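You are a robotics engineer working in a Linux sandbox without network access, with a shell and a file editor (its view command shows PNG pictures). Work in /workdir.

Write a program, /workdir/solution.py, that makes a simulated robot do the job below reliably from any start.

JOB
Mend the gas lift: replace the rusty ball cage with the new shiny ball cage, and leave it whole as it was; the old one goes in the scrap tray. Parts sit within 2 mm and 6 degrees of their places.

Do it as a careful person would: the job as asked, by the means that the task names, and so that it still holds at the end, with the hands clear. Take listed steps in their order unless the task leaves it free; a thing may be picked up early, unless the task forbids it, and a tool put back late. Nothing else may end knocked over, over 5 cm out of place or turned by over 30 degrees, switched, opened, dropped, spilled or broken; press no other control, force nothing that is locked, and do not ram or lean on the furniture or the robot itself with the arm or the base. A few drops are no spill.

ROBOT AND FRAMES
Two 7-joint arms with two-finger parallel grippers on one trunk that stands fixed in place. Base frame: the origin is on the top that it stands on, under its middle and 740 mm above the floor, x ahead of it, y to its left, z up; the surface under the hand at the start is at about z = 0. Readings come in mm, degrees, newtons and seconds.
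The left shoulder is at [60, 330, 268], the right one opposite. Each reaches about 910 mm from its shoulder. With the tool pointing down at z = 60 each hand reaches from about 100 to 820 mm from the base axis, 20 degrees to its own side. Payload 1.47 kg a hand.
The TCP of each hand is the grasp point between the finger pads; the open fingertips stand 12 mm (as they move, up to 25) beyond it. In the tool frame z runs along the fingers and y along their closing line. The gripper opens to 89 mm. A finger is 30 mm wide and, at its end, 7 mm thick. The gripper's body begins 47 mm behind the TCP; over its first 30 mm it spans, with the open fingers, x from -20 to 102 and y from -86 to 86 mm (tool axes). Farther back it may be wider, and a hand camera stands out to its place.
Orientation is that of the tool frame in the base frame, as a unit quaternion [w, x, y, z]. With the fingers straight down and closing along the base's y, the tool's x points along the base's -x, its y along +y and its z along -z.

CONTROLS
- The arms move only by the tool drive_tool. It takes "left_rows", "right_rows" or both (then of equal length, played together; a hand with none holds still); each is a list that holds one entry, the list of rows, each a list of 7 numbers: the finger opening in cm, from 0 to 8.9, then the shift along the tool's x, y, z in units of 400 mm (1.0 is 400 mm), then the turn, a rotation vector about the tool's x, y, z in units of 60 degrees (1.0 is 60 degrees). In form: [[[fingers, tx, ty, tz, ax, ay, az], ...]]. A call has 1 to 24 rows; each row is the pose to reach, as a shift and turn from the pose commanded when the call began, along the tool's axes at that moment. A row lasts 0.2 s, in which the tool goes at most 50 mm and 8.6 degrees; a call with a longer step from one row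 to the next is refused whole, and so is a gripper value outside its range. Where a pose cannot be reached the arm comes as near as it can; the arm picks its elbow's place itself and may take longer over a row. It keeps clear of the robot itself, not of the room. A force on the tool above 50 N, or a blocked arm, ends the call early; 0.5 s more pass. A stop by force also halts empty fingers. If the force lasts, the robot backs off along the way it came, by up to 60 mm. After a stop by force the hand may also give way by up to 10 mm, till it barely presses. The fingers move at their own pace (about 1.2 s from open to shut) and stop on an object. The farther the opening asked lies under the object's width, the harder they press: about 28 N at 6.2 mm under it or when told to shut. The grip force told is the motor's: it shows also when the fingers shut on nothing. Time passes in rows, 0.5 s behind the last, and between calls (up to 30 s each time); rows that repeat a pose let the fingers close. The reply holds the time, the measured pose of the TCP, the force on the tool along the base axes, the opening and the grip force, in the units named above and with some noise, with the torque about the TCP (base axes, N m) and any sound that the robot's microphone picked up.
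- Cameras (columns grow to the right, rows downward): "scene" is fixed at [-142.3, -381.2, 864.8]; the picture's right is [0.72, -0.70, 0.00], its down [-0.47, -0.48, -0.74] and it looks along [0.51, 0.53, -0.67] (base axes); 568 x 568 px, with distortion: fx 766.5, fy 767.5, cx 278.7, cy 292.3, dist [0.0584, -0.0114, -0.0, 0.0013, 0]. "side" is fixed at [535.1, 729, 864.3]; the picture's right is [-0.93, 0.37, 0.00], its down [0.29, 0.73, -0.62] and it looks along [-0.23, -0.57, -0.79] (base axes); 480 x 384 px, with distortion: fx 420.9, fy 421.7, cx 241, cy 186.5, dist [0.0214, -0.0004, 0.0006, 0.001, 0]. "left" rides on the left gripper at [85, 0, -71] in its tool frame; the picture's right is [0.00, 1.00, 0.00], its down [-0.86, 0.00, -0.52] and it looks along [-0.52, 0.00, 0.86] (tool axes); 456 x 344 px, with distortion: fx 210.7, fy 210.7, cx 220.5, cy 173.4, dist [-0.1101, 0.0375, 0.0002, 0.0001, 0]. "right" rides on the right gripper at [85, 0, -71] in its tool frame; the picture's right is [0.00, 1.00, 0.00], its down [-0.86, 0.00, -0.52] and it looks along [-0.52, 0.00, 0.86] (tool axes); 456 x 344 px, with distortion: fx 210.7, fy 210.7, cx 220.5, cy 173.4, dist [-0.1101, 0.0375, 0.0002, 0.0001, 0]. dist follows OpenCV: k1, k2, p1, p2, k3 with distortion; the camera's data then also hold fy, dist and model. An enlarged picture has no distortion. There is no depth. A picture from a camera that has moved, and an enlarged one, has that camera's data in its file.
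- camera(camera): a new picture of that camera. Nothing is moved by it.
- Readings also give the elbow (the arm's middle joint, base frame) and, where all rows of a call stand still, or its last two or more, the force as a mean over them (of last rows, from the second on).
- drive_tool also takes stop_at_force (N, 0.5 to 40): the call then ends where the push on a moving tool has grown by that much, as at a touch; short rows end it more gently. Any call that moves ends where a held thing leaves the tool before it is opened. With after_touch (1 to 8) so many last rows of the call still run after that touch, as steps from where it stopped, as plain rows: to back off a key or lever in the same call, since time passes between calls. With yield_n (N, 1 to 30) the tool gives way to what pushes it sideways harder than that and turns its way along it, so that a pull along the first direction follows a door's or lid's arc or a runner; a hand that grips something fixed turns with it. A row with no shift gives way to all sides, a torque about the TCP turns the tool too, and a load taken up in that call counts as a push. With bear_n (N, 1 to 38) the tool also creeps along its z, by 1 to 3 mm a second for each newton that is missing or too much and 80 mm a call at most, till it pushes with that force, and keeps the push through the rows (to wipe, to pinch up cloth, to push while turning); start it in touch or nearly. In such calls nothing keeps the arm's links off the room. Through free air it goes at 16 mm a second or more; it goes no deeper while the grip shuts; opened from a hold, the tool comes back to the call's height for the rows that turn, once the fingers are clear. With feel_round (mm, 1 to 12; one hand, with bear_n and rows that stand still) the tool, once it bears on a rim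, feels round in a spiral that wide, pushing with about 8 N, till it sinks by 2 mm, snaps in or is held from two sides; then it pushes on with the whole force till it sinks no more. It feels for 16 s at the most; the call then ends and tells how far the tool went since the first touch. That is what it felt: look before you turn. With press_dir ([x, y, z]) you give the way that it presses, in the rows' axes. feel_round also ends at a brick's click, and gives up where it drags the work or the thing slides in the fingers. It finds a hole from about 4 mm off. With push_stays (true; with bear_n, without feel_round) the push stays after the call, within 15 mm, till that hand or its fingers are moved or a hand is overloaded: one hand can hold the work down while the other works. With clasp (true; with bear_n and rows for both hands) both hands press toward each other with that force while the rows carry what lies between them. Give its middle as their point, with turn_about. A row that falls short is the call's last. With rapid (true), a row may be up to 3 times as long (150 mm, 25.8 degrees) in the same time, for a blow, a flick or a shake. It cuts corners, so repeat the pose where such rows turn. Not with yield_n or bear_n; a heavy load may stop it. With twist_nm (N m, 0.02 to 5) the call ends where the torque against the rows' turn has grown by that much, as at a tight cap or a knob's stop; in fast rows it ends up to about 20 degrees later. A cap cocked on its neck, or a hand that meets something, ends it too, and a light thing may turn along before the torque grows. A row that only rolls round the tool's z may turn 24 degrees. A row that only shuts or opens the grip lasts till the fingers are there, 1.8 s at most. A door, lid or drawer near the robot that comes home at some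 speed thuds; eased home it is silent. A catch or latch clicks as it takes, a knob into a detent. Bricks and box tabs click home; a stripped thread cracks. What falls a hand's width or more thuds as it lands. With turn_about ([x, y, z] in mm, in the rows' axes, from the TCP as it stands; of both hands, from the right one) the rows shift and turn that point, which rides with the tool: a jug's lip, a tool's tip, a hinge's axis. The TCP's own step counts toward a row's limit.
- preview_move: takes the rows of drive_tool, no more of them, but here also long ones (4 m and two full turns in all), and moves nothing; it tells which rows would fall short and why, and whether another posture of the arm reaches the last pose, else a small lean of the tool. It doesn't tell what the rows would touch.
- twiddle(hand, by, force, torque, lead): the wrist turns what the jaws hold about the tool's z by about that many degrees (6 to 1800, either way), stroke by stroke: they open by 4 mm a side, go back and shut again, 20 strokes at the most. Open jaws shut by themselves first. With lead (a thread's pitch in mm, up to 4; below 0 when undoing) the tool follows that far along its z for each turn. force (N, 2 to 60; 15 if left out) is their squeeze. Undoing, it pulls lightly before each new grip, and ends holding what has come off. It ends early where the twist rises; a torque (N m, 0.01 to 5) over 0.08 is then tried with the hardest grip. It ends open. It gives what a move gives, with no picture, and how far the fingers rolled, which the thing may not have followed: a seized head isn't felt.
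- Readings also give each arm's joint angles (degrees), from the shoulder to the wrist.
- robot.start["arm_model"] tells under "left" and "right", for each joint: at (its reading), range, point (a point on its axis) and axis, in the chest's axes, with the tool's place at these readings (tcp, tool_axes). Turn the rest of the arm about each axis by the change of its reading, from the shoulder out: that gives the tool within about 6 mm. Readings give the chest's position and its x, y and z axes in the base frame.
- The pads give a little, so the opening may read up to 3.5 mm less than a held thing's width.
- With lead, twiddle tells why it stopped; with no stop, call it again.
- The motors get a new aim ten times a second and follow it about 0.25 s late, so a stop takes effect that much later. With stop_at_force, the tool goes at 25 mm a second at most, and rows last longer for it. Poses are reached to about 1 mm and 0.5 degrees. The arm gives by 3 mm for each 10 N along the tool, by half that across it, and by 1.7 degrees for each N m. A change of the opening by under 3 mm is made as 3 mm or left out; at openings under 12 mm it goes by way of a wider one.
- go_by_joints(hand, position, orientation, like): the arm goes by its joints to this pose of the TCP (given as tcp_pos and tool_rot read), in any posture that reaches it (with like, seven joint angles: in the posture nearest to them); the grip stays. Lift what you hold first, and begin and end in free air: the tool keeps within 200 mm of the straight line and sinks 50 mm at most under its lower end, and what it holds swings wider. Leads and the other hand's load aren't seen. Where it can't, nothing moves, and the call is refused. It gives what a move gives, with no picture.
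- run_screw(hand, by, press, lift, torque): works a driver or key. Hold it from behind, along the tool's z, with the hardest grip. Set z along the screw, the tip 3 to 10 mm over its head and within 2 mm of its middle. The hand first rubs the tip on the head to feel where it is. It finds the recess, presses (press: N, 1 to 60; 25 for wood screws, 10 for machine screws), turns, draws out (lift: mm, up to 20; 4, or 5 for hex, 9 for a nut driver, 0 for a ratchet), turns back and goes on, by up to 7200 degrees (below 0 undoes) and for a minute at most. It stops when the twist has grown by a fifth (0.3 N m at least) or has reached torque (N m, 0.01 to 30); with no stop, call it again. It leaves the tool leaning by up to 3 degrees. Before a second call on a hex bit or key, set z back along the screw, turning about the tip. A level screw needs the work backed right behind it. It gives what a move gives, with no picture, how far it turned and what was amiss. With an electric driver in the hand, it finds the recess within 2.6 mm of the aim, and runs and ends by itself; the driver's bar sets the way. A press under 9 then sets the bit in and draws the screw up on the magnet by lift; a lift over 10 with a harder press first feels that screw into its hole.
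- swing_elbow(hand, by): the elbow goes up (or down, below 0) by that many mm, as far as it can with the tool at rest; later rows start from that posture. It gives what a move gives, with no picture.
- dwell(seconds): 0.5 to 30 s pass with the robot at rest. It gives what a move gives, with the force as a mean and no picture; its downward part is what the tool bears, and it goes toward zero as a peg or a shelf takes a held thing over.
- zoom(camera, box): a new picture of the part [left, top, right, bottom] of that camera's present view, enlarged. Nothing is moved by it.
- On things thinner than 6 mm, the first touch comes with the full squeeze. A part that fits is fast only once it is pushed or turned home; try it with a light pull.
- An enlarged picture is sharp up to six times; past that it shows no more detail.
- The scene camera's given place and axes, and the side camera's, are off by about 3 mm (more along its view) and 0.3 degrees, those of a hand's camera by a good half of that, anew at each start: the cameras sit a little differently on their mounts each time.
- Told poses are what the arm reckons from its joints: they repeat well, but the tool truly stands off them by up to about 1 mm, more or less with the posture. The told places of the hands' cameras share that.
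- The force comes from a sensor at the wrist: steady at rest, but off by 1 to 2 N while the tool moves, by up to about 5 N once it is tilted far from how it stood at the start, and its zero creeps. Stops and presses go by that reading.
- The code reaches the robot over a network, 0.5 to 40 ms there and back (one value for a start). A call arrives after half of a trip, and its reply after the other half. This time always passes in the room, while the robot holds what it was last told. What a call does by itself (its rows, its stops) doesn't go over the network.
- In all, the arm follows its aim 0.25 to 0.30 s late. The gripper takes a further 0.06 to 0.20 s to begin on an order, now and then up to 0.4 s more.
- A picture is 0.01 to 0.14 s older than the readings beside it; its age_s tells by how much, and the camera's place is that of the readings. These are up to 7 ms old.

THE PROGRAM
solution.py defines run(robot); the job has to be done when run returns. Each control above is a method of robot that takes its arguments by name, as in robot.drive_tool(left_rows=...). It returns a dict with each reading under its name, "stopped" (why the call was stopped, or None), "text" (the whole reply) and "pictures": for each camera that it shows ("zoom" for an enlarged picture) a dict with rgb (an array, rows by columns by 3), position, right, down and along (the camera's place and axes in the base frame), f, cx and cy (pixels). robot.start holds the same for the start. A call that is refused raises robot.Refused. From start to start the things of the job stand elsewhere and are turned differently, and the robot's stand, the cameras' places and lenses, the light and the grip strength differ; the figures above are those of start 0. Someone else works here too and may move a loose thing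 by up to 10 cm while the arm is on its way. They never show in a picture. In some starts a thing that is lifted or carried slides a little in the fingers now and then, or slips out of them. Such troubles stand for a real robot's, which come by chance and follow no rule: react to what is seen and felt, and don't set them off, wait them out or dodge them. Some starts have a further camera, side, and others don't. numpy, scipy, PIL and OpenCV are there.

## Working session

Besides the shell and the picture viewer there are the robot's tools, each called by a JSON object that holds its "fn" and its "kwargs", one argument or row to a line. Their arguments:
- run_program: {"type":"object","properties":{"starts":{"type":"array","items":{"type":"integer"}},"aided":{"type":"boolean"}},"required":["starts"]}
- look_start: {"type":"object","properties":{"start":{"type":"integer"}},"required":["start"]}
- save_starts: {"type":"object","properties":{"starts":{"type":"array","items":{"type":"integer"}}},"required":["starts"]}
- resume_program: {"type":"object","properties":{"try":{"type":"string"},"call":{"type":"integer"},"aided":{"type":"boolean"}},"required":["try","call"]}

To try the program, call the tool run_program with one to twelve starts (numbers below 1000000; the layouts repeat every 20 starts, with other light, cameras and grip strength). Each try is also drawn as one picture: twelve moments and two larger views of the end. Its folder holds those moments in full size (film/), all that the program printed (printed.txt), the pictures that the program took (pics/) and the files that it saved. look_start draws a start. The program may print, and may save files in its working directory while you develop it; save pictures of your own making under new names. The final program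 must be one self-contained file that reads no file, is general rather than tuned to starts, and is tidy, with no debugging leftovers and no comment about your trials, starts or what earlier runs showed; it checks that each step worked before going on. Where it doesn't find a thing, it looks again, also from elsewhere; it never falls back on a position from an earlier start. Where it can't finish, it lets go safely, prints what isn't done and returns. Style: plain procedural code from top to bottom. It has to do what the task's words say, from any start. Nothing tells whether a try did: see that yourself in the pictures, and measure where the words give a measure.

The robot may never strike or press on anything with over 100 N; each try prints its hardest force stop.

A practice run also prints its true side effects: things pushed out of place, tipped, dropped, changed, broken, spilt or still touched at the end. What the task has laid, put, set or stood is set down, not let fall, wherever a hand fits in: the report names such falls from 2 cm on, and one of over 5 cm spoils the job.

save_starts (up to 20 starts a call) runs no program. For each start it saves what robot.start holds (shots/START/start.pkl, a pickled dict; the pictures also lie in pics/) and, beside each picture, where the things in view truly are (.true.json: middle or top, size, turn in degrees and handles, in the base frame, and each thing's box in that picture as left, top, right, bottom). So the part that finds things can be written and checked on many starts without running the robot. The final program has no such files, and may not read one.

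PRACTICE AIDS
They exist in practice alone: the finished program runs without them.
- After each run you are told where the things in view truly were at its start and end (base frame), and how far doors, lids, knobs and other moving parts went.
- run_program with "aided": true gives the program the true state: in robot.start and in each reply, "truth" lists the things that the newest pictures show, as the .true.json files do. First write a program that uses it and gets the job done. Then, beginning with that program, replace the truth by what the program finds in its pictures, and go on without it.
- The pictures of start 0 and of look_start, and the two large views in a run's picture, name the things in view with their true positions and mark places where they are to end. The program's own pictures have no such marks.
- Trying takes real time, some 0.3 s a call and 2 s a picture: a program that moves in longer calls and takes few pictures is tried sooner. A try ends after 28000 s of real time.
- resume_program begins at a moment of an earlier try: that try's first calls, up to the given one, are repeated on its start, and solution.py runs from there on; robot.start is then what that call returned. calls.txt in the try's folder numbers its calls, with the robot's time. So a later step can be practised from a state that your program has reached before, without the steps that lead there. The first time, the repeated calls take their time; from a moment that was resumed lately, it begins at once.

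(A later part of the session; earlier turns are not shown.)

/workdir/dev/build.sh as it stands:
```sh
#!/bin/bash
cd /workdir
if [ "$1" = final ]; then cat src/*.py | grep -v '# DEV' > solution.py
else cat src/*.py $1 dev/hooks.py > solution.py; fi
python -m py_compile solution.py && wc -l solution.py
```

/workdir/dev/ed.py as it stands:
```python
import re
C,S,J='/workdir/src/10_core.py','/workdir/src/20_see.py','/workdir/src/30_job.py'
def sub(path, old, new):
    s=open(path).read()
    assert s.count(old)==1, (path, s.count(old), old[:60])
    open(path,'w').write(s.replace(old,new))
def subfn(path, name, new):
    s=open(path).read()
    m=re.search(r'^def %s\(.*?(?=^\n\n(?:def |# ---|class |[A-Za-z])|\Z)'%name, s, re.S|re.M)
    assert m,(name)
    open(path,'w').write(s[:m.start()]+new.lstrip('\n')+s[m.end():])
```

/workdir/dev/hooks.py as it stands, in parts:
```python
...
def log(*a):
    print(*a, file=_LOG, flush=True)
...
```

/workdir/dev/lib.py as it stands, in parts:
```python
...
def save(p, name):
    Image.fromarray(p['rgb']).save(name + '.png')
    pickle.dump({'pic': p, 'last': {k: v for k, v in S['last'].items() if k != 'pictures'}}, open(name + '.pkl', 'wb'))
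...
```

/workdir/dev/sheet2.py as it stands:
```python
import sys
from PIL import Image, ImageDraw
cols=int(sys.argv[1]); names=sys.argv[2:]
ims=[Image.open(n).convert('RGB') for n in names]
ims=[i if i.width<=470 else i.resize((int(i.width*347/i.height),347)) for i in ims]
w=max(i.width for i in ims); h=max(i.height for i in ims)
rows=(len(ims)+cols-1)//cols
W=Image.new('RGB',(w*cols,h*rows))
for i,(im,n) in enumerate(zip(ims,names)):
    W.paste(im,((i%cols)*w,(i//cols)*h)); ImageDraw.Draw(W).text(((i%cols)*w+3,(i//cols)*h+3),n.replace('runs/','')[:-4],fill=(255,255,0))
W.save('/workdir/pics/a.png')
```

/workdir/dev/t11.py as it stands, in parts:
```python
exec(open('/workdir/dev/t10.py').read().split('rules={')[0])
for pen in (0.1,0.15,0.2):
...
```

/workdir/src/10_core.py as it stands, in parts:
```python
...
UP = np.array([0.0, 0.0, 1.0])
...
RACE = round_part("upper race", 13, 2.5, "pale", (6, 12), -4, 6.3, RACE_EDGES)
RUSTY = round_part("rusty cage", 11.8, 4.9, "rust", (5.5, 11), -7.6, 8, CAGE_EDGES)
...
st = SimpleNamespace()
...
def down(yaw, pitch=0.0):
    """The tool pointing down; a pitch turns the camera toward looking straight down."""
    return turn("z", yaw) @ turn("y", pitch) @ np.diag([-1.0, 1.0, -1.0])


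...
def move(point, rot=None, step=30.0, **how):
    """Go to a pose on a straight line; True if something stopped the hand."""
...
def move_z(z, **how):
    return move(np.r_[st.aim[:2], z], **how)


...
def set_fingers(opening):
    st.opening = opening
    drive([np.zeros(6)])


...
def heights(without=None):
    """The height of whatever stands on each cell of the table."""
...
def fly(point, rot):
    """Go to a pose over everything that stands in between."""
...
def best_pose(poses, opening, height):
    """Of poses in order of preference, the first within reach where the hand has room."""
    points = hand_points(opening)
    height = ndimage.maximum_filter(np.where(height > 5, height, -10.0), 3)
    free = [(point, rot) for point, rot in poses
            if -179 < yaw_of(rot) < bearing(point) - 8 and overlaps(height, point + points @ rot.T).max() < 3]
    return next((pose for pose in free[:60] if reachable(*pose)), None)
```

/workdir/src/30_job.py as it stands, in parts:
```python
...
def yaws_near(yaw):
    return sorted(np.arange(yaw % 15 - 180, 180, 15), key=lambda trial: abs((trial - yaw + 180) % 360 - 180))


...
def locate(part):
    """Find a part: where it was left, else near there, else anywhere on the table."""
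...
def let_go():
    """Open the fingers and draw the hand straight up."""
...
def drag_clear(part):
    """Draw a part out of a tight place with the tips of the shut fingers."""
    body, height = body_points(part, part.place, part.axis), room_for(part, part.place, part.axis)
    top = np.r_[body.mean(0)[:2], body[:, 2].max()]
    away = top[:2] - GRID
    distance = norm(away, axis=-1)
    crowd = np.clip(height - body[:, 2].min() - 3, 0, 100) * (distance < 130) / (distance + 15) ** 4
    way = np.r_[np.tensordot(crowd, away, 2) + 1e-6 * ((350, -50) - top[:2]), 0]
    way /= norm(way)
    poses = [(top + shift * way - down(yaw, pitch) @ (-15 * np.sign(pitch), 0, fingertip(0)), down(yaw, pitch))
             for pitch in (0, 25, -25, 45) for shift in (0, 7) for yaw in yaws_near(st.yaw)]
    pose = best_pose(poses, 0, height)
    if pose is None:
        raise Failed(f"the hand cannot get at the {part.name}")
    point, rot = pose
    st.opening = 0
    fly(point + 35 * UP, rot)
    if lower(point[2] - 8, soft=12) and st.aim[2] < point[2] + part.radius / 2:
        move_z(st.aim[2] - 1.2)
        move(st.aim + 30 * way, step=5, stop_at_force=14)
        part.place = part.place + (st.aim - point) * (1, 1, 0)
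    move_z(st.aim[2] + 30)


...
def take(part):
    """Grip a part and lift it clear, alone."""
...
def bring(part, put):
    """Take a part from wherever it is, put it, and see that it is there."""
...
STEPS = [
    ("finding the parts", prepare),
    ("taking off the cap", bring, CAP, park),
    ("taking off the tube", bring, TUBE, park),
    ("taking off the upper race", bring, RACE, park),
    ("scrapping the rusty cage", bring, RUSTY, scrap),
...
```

{"fn": "run_program", "kwargs": {
  "starts": [182],
  "aided": true
}}

```text
start 182: the program ran to its end; ended at 350 s after 311 calls; force stops 0; side effects: none; picture: runs/042_start182/film.png
truly, at the start (base frame, mm): shiny ball cage middle [205.0, -80.0, 25.0], turned -90.0 degrees; lift tube middle [275.0, 50.0, 107.0], turned -90.0 degrees; end washer middle [275.0, 50.0, 171.0], turned -90.0 degrees; retaining cap middle [275.0, 50.0, 183.0], turned -90.0 degrees; scrap tray top [247.0, -244.0, 4.0], turned -66.0 degrees; leaflet middle [536.0, 104.0, 133.0], turned -83.0 degrees
truly, at the end (base frame, mm): shiny ball cage middle [275.0, 50.0, 160.0], turned -89.0 degrees; lift tube middle [275.0, 50.0, 107.0], turned -86.0 degrees; end washer middle [275.0, 50.0, 171.0], turned -86.0 degrees; retaining cap middle [275.0, 50.0, 183.0], turned -90.0 degrees; rusty ball cage middle [248.0, -248.0, 7.0], turned -83.0 degrees; scrap tray top [247.0, -244.0, 4.0], turned -66.0 degrees; scrap tray middle [247.0, -244.0, 13.0], turned -66.0 degrees; leaflet middle [536.0, 104.0, 133.0], turned -83.0 degrees; pen pot middle [595.0, 540.0, 49.0], turned -90.0 degrees
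Once more: the rusty cage did not come free.
Once more: the rusty cage did not come free.
Once more: the rusty cage did not come free.
Done.
```

```bash
cd /workdir; ls runs/041_start182/pics/*.png | xargs -n1 basename | sed -n 26,62p | tr '\n' ' '; f=($(ls runs/041_start182/pics/*.png)); python dev/sheet2.py 4 ${f[@]:29:16}; python -c "
from PIL import Image
im=Image.open('/workdir/pics/a.png'); im.resize((im.width*3//4,im.height*3//4)).save('/workdir/pics/a.png')"
```

```text
124_zoom.png 134_zoom.png 137_zoom.png 148_zoom.png 156_zoom.png 164_zoom.png 169_zoom.png 171_zoom.png 173_zoom.png 177_right.png 178_zoom.png 181_zoom.png 186_zoom.png 204_zoom.png 207_zoom.png 213_zoom.png 231_zoom.png 234_zoom.png 237_zoom.png 241_right.png 242_zoom.png 247_zoom.png 250_zoom.png 265_zoom.png 268_zoom.png 272_zoom.png 277_zoom.png 284_zoom.png 299_zoom.png 302_zoom.png 307_zoom.png 316_zoom.png 321_right.png 325_zoom.png 334_zoom.png 337_zoom.png 341_zoom.png 
```

View /workdir/pics/a.png

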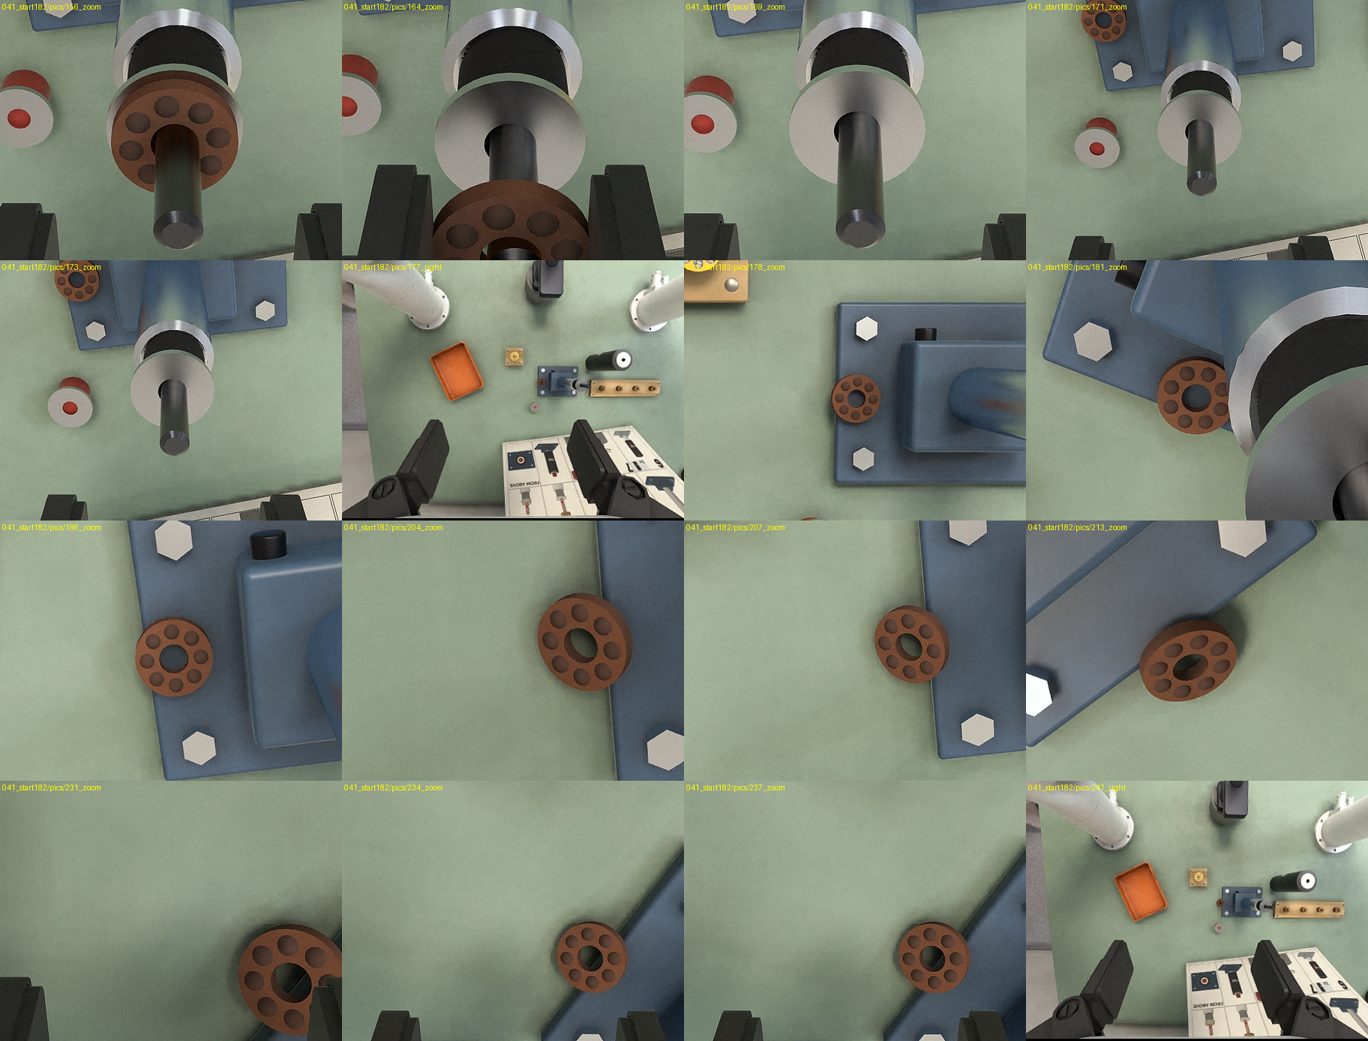

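```bash
cd /workdir; python - <<'EOF'
import sys; sys.path.insert(0,'/workdir/dev')
from ed import *
sub(J,'''        move_z(st.aim[2] - 1.2)
        move(st.aim + 30 * way, step=5, stop_at_force=14)
''','''        move(st.aim + 30 * way, step=1.5, stop_at_force=14, bear_n=4, press_dir=(-UP @ rot).tolist())
        log('   DRAG', part.name, part.place, part.axis, 'from', point, 'to', st.aim)  # DEV
''')
EOF
cat > dev/x7.py <<'EOF'

# experiment: let thin parts fall beside the rod, again and again, and fetch them back
_rng = []
def _drop(part):
    if not _rng: _rng.append(np.random.default_rng(int(st.robot.start['pictures']['right']['rgb'].sum())))
    locate(part); take(part)
    poses = []
    for _ in range(80):
        a = _rng[0].uniform(0, 6.28)
        xy = st.lift[:2] + np.array([np.cos(a) * 45, np.sin(a) * 56]) * _rng[0].uniform(0.9, 1.25)
        poses += [(np.r_[xy, z], down(yaw)) for z in (62,) for yaw in yaws_near(st.yaw)]
    pose = best_pose(poses, 2 * part.radius + 10, heights())
    if pose is None:
        poses = [(np.r_[p[:2], 230], r) for p, r in poses]
        pose = best_pose(poses, 2 * part.radius + 10, heights())
    fly(*pose)
    log('INJECT drop', part.name, pose[0] - st.lift * (1, 1, 0))
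    st.held = None
    set_fingers(2 * part.radius + 10)
    st.held = part
    let_go()
def _fetch(part):
    bring(part, park)
    log('FETCHED', part.name)
STEPS[3:] = [("race", bring, RACE, park)] + [s for p in (RUSTY, RACE) * 3 for s in (("drop", _drop, p), ("fetch", _fetch, p))]
EOF
dev/build.sh dev/x7.py
```

```text
1297 solution.py
```

{"fn": "run_program", "kwargs": {
  "starts": [183,187,191,196],
  "aided": true
}}

```text
start 183: the program ran to its end; ended at 172 s after 161 calls; force stops 0; side effects: gl cage old was dropped, not set down; picture: runs/043_start183/film.png
truly, at the start (base frame, mm): shiny ball cage middle [305.0, -130.0, 25.0], turned -90.0 degrees; lift tube middle [375.0, 0.0, 107.0], turned -90.0 degrees; end washer middle [375.0, 0.0, 171.0], turned -90.0 degrees; retaining cap middle [375.0, 0.0, 183.0], turned -90.0 degrees; scrap tray top [345.0, -252.0, 4.0], turned -85.0 degrees; scrap tray middle [345.0, -252.0, 13.0], turned -85.0 degrees; leaflet middle [627.0, 5.0, 133.0], turned -75.0 degrees
truly, at the end (base frame, mm): rubber buffer middle [375.0, 0.0, 145.0], turned -85.0 degrees; bearing race middle [375.0, 0.0, 156.0], turned -85.0 degrees; shiny ball cage middle [305.0, -130.0, 25.0], turned -90.0 degrees; bearing race middle [460.0, 51.0, 19.0], turned -90.0 degrees; lift tube middle [322.0, 110.0, 63.0], turned -89.0 degrees; end washer middle [322.0, 110.0, 127.0], turned -89.0 degrees; retaining cap middle [461.0, 52.0, 9.0], turned -90.0 degrees; rusty ball cage middle [354.0, -48.0, 11.0], turned -145.0 degrees; scrap tray top [345.0, -252.0, 4.0], turned -85.0 degrees; leaflet middle [627.0, 5.0, 133.0], turned -75.0 degrees; scrap tray middle [345.0, -252.0, 13.0], turned -85.0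 degrees
Stopped: the hand cannot get at the rusty cage. Not done: fetch, drop, fetch, drop, fetch, drop, fetch, drop, fetch, drop, fetch.

start 187: the program ran to its end; ended at 255 s after 239 calls; force stops 0; side effects: gl cage old was dropped, not set down; picture: runs/043_start187/film.png
truly, at the start (base frame, mm): shiny ball cage middle [305.0, -80.0, 25.0], turned -90.0 degrees; lift tube middle [375.0, 50.0, 107.0], turned -90.0 degrees; end washer middle [375.0, 50.0, 171.0], turned -90.0 degrees; retaining cap middle [375.0, 50.0, 183.0], turned -90.0 degrees; scrap tray top [426.0, -129.0, 4.0], turned -122.0 degrees; leaflet middle [665.0, 134.0, 133.0], turned -91.0 degrees
truly, at the end (base frame, mm): rubber buffer middle [375.0, 49.0, 145.0], turned -90.0 degrees; bearing race middle [375.0, 49.0, 156.0], turned -90.0 degrees; shiny ball cage middle [265.0, -80.0, 3.0], turned -43.0 degrees; bearing race middle [348.0, 150.0, 19.0], turned -82.0 degrees; lift tube middle [499.0, -20.0, 63.0], turned -89.0 degrees; end washer middle [499.0, -20.0, 127.0], turned -89.0 degrees; retaining cap middle [349.0, 151.0, 9.0], turned -89.0 degrees; rusty ball cage middle [350.0, -82.0, 3.0], turned 77.0 degrees; scrap tray top [433.0, -144.0, 4.0], turned -122.0 degrees; scrap tray middle [433.0, -144.0, 13.0], turned -122.0 degrees; leaflet middle [665.0, 134.0, 133.0], turned -91.0 degrees
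Once more: the rusty cage lay in a tight place.
Once more: the rusty cage lay in a tight place.
Once more: the rusty cage lay in a tight place.
Once more: the hand was held up on its way.
Once more: the hand was held up on its way.
Once more: the hand was held up on its way.
Once more: the hand was held up on its way.
Once more: the hand was held up on its way.
Once more: the hand was held up on its way.
Once more: the hand was held up on its way.
Once more: the hand was held up on its way.
Once more: the hand was held up on its way.
Once more: the hand was held up on its way.
Once more: the hand was held up on its way.
Stopped: it went amiss too often. Not done: fetch, drop, fetch, drop, fetch, drop, fetch, drop, fetch, drop, fetch.

start 191: the program ran to its end; ended at 438 s after 380 calls; force stops 0; side effects: gl cage old was dropped, not set down; picture: runs/043_start191/film.png
truly, at the start (base frame, mm): shiny ball cage middle [255.0, -30.0, 25.0], turned -90.0 degrees; lift tube middle [325.0, 100.0, 107.0], turned -90.0 degrees; end washer middle [325.0, 100.0, 171.0], turned -90.0 degrees; retaining cap middle [325.0, 100.0, 183.0], turned -90.0 degrees; scrap tray top [300.0, -143.0, 4.0], turned -94.0 degrees; leaflet middle [610.0, 30.0, 133.0], turned -93.0 degrees; scrap tray middle [300.0, -143.0, 13.0], turned -94.0 degrees
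truly, at the end (base frame, mm): rubber buffer middle [325.0, 100.0, 145.0], turned -85.0 degrees; bearing race middle [325.0, 100.0, 156.0], turned -86.0 degrees; shiny ball cage middle [255.0, -30.0, 25.0], turned -90.0 degrees; bearing race middle [416.0, 151.0, 19.0], turned -139.0 degrees; lift tube middle [266.0, 211.0, 63.0], turned -90.0 degrees; end washer middle [266.0, 211.0, 127.0], turned -90.0 degrees; retaining cap middle [416.0, 151.0, 9.0], turned -90.0 degrees; rusty ball cage middle [317.0, 167.0, 8.0], turned -68.0 degrees; scrap tray top [300.0, -143.0, 4.0], turned -94.0 degrees; leaflet middle [610.0, 30.0, 133.0], turned -93.0 degrees; scrap tray middle [300.0, -143.0, 13.0], turned -94.0 degrees
Once more: the rusty cage lay in a tight place.
Once more: the rusty cage lay in a tight place.
Once more: the upper race lay in a tight place.
Stopped: the hand cannot get at the rusty cage. Not done: fetch, drop, fetch, drop, fetch, drop, fetch.

start 196: the program ran to its end; ended at 343 s after 305 calls; force stops 0; side effects: gl cage old was dropped, not set down; picture: runs/043_start196/film.png
truly, at the start (base frame, mm): shiny ball cage middle [255.0, 20.0, 25.0], turned -90.0 degrees; lift tube middle [325.0, 150.0, 107.0], turned -90.0 degrees; end washer middle [325.0, 150.0, 171.0], turned -90.0 degrees; retaining cap middle [325.0, 150.0, 183.0], turned -90.0 degrees; scrap tray top [307.0, -127.0, 4.0], turned -119.0 degrees; scrap tray middle [307.0, -127.0, 13.0], turned -119.0 degrees
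truly, at the end (base frame, mm): rubber buffer middle [325.0, 150.0, 145.0], turned -87.0 degrees; bearing race middle [325.0, 149.0, 156.0], turned -83.0 degrees; shiny ball cage middle [255.0, 20.0, 25.0], turned -90.0 degrees; bearing race middle [341.0, 50.0, 19.0], turned -90.0 degrees; lift tube middle [465.0, -139.0, 63.0], turned -90.0 degrees; end washer middle [465.0, -139.0, 127.0], turned -90.0 degrees; retaining cap middle [343.0, 50.0, 9.0], turned -89.0 degrees; rusty ball cage middle [199.0, 181.0, 12.0], turned 131.0 degrees; scrap tray top [307.0, -127.0, 4.0], turned -119.0 degrees
Once more: the hand was held up on its way.
Once more: the hand was held up on its way.
Once more: the rusty cage did not come free.
Once more: the rusty cage did not come free.
Stopped: the rusty cage was not found within reach. Not done: fetch, drop, fetch, drop, fetch, drop, fetch, drop, fetch, drop, fetch.
```

```bash
cd /workdir; cp dev/final_v1.py solution.py; wc -l solution.py src/*.py; ls runs | tail -20
```

```text
  1202 solution.py
   292 src/10_core.py
   394 src/20_see.py
   531 src/30_job.py
  2419 total
040_start161
040_start166
040_start170
041_start171
041_start172
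041_start173
041_start174
041_start175
041_start176
041_start177
041_start178
041_start179
041_start180
041_start181
041_start182
042_start182
043_start183
043_start187
043_start191
043_start196
```

```bash
cd /workdir; cat src/10_core.py
```

```text
"""Mend the gas lift: swap the rusty ball cage for the shiny one.

The right hand takes off the cap, the tube (the end washer rides on it) and the upper
race, lays the rusty cage in the scrap tray, threads on the shiny cage and builds the
lift up again. Every part is measured with the hand camera before it is gripped, in the
fingers, and after it is set down. Lengths are in mm, angles in degrees.
"""
from types import SimpleNamespace

import cv2
import numpy as np
from numpy.linalg import norm
from scipy import ndimage, optimize
from scipy.spatial.transform import Rotation

UP = np.array([0.0, 0.0, 1.0])
RIGHT_SHOULDER = np.array([60.0, -330.0])
LEFT_SHOULDER = np.array([60.0, 330.0])
GRIPPER_ROW = 300       # below this row the hand camera shows the gripper's body

# Where the left hand waits, and joint angles: the left arm aside, the left arm turned
# to leave room beside its own shoulder, and the right arm over the table.
LEFT_REST = [400, 480, 430]
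LEFT_ASIDE = [-15, -15, -5, 100, 0, 95, -140]
LEFT_TURNED = [58, -38, -50, 99, -29, 106, -114]
RIGHT_READY = [35, -15, 0, 105, 0, 110, -145]

# The places from which the hand camera looks the table over.
VIEWPOINTS = [(300, -100), (300, 130), (390, 40), (450, -130), (480, -320), (330, -380)]
VIEW_HEIGHT = 370.0

# The map of the table: the size of a cell and the place of every cell.
CELL = 2.0
GRID = np.stack(np.meshgrid(np.arange(0, 800, CELL), np.arange(-660, 520, CELL), indexing="ij"), axis=-1)

# Ranges of hue, saturation and value.
COLOURS = {
    "green": [(68, 190), (0.07, 0.45), (0.15, 1)],
    "red": [(-20, 11), (0.42, 1), (0.15, 1)],
    "orange": [(12, 28), (0.45, 1), (0.4, 1)],
    "rust": [(8, 30), (0.22, 0.7), (0.1, 0.62)],
    "wood": [(24, 48), (0.28, 1), (0.3, 1)],
    "brass": [(34, 62), (0.45, 1), (0.25, 1)],
    "pale": [(-60, 300), (0, 0.2), (0.38, 1)],
    "dark": [(-60, 300), (0, 0.55), (0, 0.38)],
    "glare": [(-60, 300), (0, 0.5), (0.8, 1)],
}


def round_part(name, radius, height, colour, face, seat, depth, edges):
    """Describe a part. Its place is the middle of its top, its axis points out of the top.

    face: the radii between which the top shows its colour; seat: the height of the top
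    over the top of the mounted tube; depth: how far the fingertips reach below the top;
    edges: the circles that it shows, as radius, distance below the top and half the arc.
    """
    return SimpleNamespace(name=name, radius=radius, height=height, colour=colour, face=face,
                           seat=seat, depth=depth, edges=edges)


CAGE_EDGES = [(11.8, 0, 180), (4.47, 0, 180), (11.8, 3.75, 65)]
RACE_EDGES = [(13.03, 0, 180), (4.47, 0, 180), (13.03, 2.6, 65)]
CAP = round_part("cap", 10, 18, "red", (5, 8), 22.2, 16,
                 [(8.5, 0, 180), (10, 1.5, 180), (10, 18, 180), (4.3, 16.5, 180)])
WASHER = round_part("end washer", 17, 3, "pale", (11, 16), 3, 5, [(17, 0, 180), (4.47, 0, 180), (17, 3, 65)])
TUBE = round_part("tube", 25, 125, "dark", (20, 24), 0, 30, [(25, 0, 180), (25, 125, 180)])
RACE = round_part("upper race", 13, 2.5, "pale", (6, 12), -4, 6.3, RACE_EDGES)
RUSTY = round_part("rusty cage", 11.8, 4.9, "rust", (5.5, 11), -7.6, 8, CAGE_EDGES)
SHINY = round_part("shiny cage", 11.8, 4.9, "brass", (10.6, 11.4), -7.6, 8, CAGE_EDGES)
LOWER_RACE = round_part("lower race", 13, 2.5, "pale", (6, 12), -12.5, 6.3, RACE_EDGES)
PARTS = (CAP, WASHER, TUBE, RACE, RUSTY, SHINY, LOWER_RACE)
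HEAD = round_part("top of the lift", 25, 6, "pale", (12, 16), 3, 0,
                  [(17, 0, 120), (17, 3, 65), (25, 3, 140), (10, -17.7, 180)])
ROD_TIP = 19.3          # over the top of the mounted tube
LIFT_HEIGHT = 169.8     # the top of the mounted tube over the table
SPARE_HEIGHT = 27.0     # the top of the new cage on its peg

# What the program knows while it runs:
#   aim, rot, opening       the pose and the finger opening last commanded
#   held, hang, hang_axis   the part in the fingers, its place and its axis in the tool frame
#   lens, bias, balance     the hand camera in the tool frame, its offset and its colour gains
#   lift, yaw, table        the top of the mounted tube, the hand's yaw there, the table's height
#   tray, fixed, far        the scrap tray, the heights of what stays put, the table's far edge
#   views, spots, heard     the first pictures, the parking spots used, the sounds picked up
#   cage_depth              how far the fingertips reach below the top of a cage on the rod
# Each part also has a place (None while unknown or held), an axis, the spin that the hand
# has given it, and whether it fell.
st = SimpleNamespace()


class Failed(Exception):
    """The job cannot go on."""


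    """The step that is under way has to be made anew."""


# ---------------------------------------------------------------- moving the hand

def turn(axis, degrees):
    return Rotation.from_euler(axis, degrees, degrees=True).as_matrix()


def down(yaw, pitch=0.0):
    """The tool pointing down; a pitch turns the camera toward looking straight down."""
    return turn("z", yaw) @ turn("y", pitch) @ np.diag([-1.0, 1.0, -1.0])


def yaw_of(rot):
    return np.degrees(np.arctan2(-rot[0, 1], rot[1, 1]))


def bearing(point):
    """The direction of a point from the right shoulder; the wrist turns up to about this yaw."""
    x, y = np.asarray(point[:2]) - RIGHT_SHOULDER
    return np.degrees(np.arctan2(y, x))


def fingertip(opening):
    """How far the fingertips stand beyond the TCP."""
    return np.interp(opening, [0, 10, 24, 34, 44, 50, 60, 70, 89],
                     [24.5, 25.1, 25.3, 24.9, 24, 23.1, 21.2, 18.9, 12.6])


def tool_pose():
    w, x, y, z = st.reading["right_tool_rot"]
    return np.array(st.reading["right_tcp_pos"]), Rotation.from_quat([x, y, z, w]).as_matrix()


def go_by_joints(hand, point, rot, like):
    x, y, z, w = Rotation.from_matrix(rot).as_quat().tolist()
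    st.reading = st.robot.go_by_joints(hand=hand, position=point, orientation=[w, x, y, z], like=like)
    st.aim, st.rot = tool_pose()


def row_to(point, rot):
    """The shift and turn from the commanded pose to another, in a row's units."""
    shift = st.rot.T @ (point - st.aim)
    spin = Rotation.from_matrix(st.rot.T @ rot).as_rotvec(degrees=True)
    return np.r_[shift / 400, spin / 60]


def reachable(point, rot):
    rows = [[st.opening / 10, *row_to(p, rot).tolist()] for p in (np.r_[point[:2], max(point[2], 200)], point)]
    return "every row is in reach" in st.robot.preview_move(right_rows=[rows])["text"]


def holds(part):
    gap = st.reading["right_finger_gap"]
    return -4 < gap - 2 * part.radius < 1 and st.reading["right_gripper_force"] > 8


def drive(steps, **how):
    """Play rows of shifts and turns; True if they were cut short."""
    rows = [[st.opening / 10, *map(float, step)] for step in steps]
    st.reading = st.robot.drive_tool(right_rows=[rows], **how)
    st.heard += st.reading["text"].partition("heard")[2]
    cut_short = bool(st.reading["stopped"]) or "out of reach" in st.reading["text"]
    if cut_short or "bear_n" in how:
        st.aim, st.rot = tool_pose()
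    else:
        st.aim = st.aim + st.rot @ steps[-1][:3] * 400
        st.rot = st.rot @ Rotation.from_rotvec(steps[-1][3:] * 60, degrees=True).as_matrix()
    if st.held and not holds(st.held):
        raise Again(f"the {st.held.name} slipped out of the fingers")
    return cut_short


def move(point, rot=None, step=30.0, **how):
    """Go to a pose on a straight line; True if something stopped the hand."""
    rot = st.rot if rot is None else rot
    while True:
        row = row_to(point, rot)
        count = int(max(norm(row[:3]) * 400 / step, norm(row[3:]) * 60 / 8)) + 1
        if drive([row * min(1, (i + 1) / count) for i in range(min(count + 1, 24))], **how):
            return True
        if count < 24:
            return False


def move_z(z, **how):
    return move(np.r_[st.aim[:2], z], **how)


def trim(point, tolerance):
    """Take out what the arm falls short of a point by."""
    for _ in range(2):
        short = point - tool_pose()[0]
        short *= np.abs(short) > tolerance
        if short.any():
            move(st.aim + 0.7 * short)


def lower(z, force=3.0, soft=6.0):
    """Go down to a height, the last stretch slowly; True if the hand met something."""
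    for _ in range(2):
        if st.aim[2] < z + soft + 2 or not move_z(z + soft, step=5, stop_at_force=force + 2):
            return move_z(z, step=1.2, stop_at_force=force)
    return True


def set_fingers(opening):
    st.opening = opening
    drive([np.zeros(6)])


# ---------------------------------------------------------------- keeping clear

def hand_points(opening):
    """Points on the underside of the gripper, the camera and the wrist, in the tool frame."""
    half, tip = opening / 2, fingertip(opening)
    points = [(x, side * (half + out), z) for x in (-15, -5, 5, 15) for side in (-1, 1)
              for out, z in ((0, tip), (8, tip), (16, tip - 14), (30, tip - 32), (44, -47))]
    points += [(x, y, -47) for x in (-20, 0, 20, 40) for y in range(-60, 61, 15)]
    points += [(x, y, -47) for x in range(50, 103, 13) for y in (-20, 0, 20)]
    points += [(x, y, z) for x in (-65, -40, 0, 40) for y in (-45, -22, 0, 22, 45) for z in (-90, -125, -160)]
    points += [(x, y, z) for x in range(-64, 65, 32) for y in range(-64, 65, 32) for z in (-200, -240, -280)]
    return np.array(points, float)


def body_points(part, place, axis):
    """Points all over a part."""
    rim = part.radius * radials(np.array([0.3, 0.7, 0.1]), axis, np.arange(0, 360, 30))
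    along = np.linspace(0, part.height, int(part.height / 10) + 2)[:, None, None] * axis
    return (place + np.vstack([rim, np.zeros(3)]) - along).reshape(-1, 3)


def cell_of(points):
    index = np.rint((np.asarray(points)[..., :2] - GRID[0, 0]) / CELL).astype(int)
    return tuple(np.clip(index[..., k], 0, GRID.shape[k] - 1) for k in range(2))


def heights(without=None):
    """The height of whatever stands on each cell of the table."""
    height = st.fixed.copy()
    if st.tray:
        inside = tray_margin(GRID)
        height[inside > -2] = 27
        height[inside > 6] = 4
    for part in PARTS:
        if part.place is not None and part is not without:
            points = body_points(part, part.place, part.axis)
            under = np.zeros(height.shape, np.uint8)
            cv2.fillConvexPoly(under, cv2.convexHull(np.column_stack(cell_of(points)[::-1]).astype(np.int32)), 1)
            height = np.maximum(height, under * points[:, 2].max())
    return height


def overlaps(height, points):
    """How deep each point lies in what stands on the table."""
    return height[cell_of(points)] - points[:, 2]


def carried_points():
    """The hand with what it holds, in the tool frame."""
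    points = hand_points(max(st.opening, st.reading["right_finger_gap"]))
    return np.vstack([points, body_points(st.held, st.hang, st.hang_axis)]) if st.held else points


def fly(point, rot):
    """Go to a pose over everything that stands in between."""
    if abs(yaw_of(rot) - yaw_of(st.rot)) > 150:
        fly(np.r_[(st.aim + point)[:2] / 2, max(st.aim[2], 250)], down((yaw_of(rot) + yaw_of(st.rot)) / 2))
    legs = [(point, rot)]
    if norm(point[:2] - st.aim[:2]) > 8 or norm(row_to(point, rot)[3:]) > 0.1:
        height, points = ndimage.maximum_filter(heights(), 9), carried_points()
        spin = Rotation.from_matrix(st.rot.T @ rot).as_rotvec()
        cruise = 0
        for share in np.linspace(0, 1, 60):
            between = st.rot @ Rotation.from_rotvec(share * spin).as_matrix()
            ground = (st.aim + share * (point - st.aim)) * (1, 1, 0)
            cruise = max(cruise, overlaps(height, ground + points @ between.T).max() + (25 if st.held else 8))
        if cruise > 470:
            raise Again("the way is barred")
        if point[2] < cruise:
            legs.insert(0, (np.r_[point[:2], cruise], rot))
        if st.aim[2] < cruise:
            legs.insert(0, (np.r_[st.aim[:2], cruise], st.rot))
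    for leg in legs:
        move(*leg)
        if norm(tool_pose()[0] - leg[0]) > 6:
            raise Again("the hand was held up on its way")


def best_pose(poses, opening, height):
    """Of poses in order of preference, the first within reach where the hand has room."""
    points = hand_points(opening)
    height = ndimage.maximum_filter(np.where(height > 5, height, -10.0), 3)
    free = [(point, rot) for point, rot in poses
            if -179 < yaw_of(rot) < bearing(point) - 8 and overlaps(height, point + points @ rot.T).max() < 3]
    return next((pose for pose in free[:60] if reachable(*pose)), None)
```

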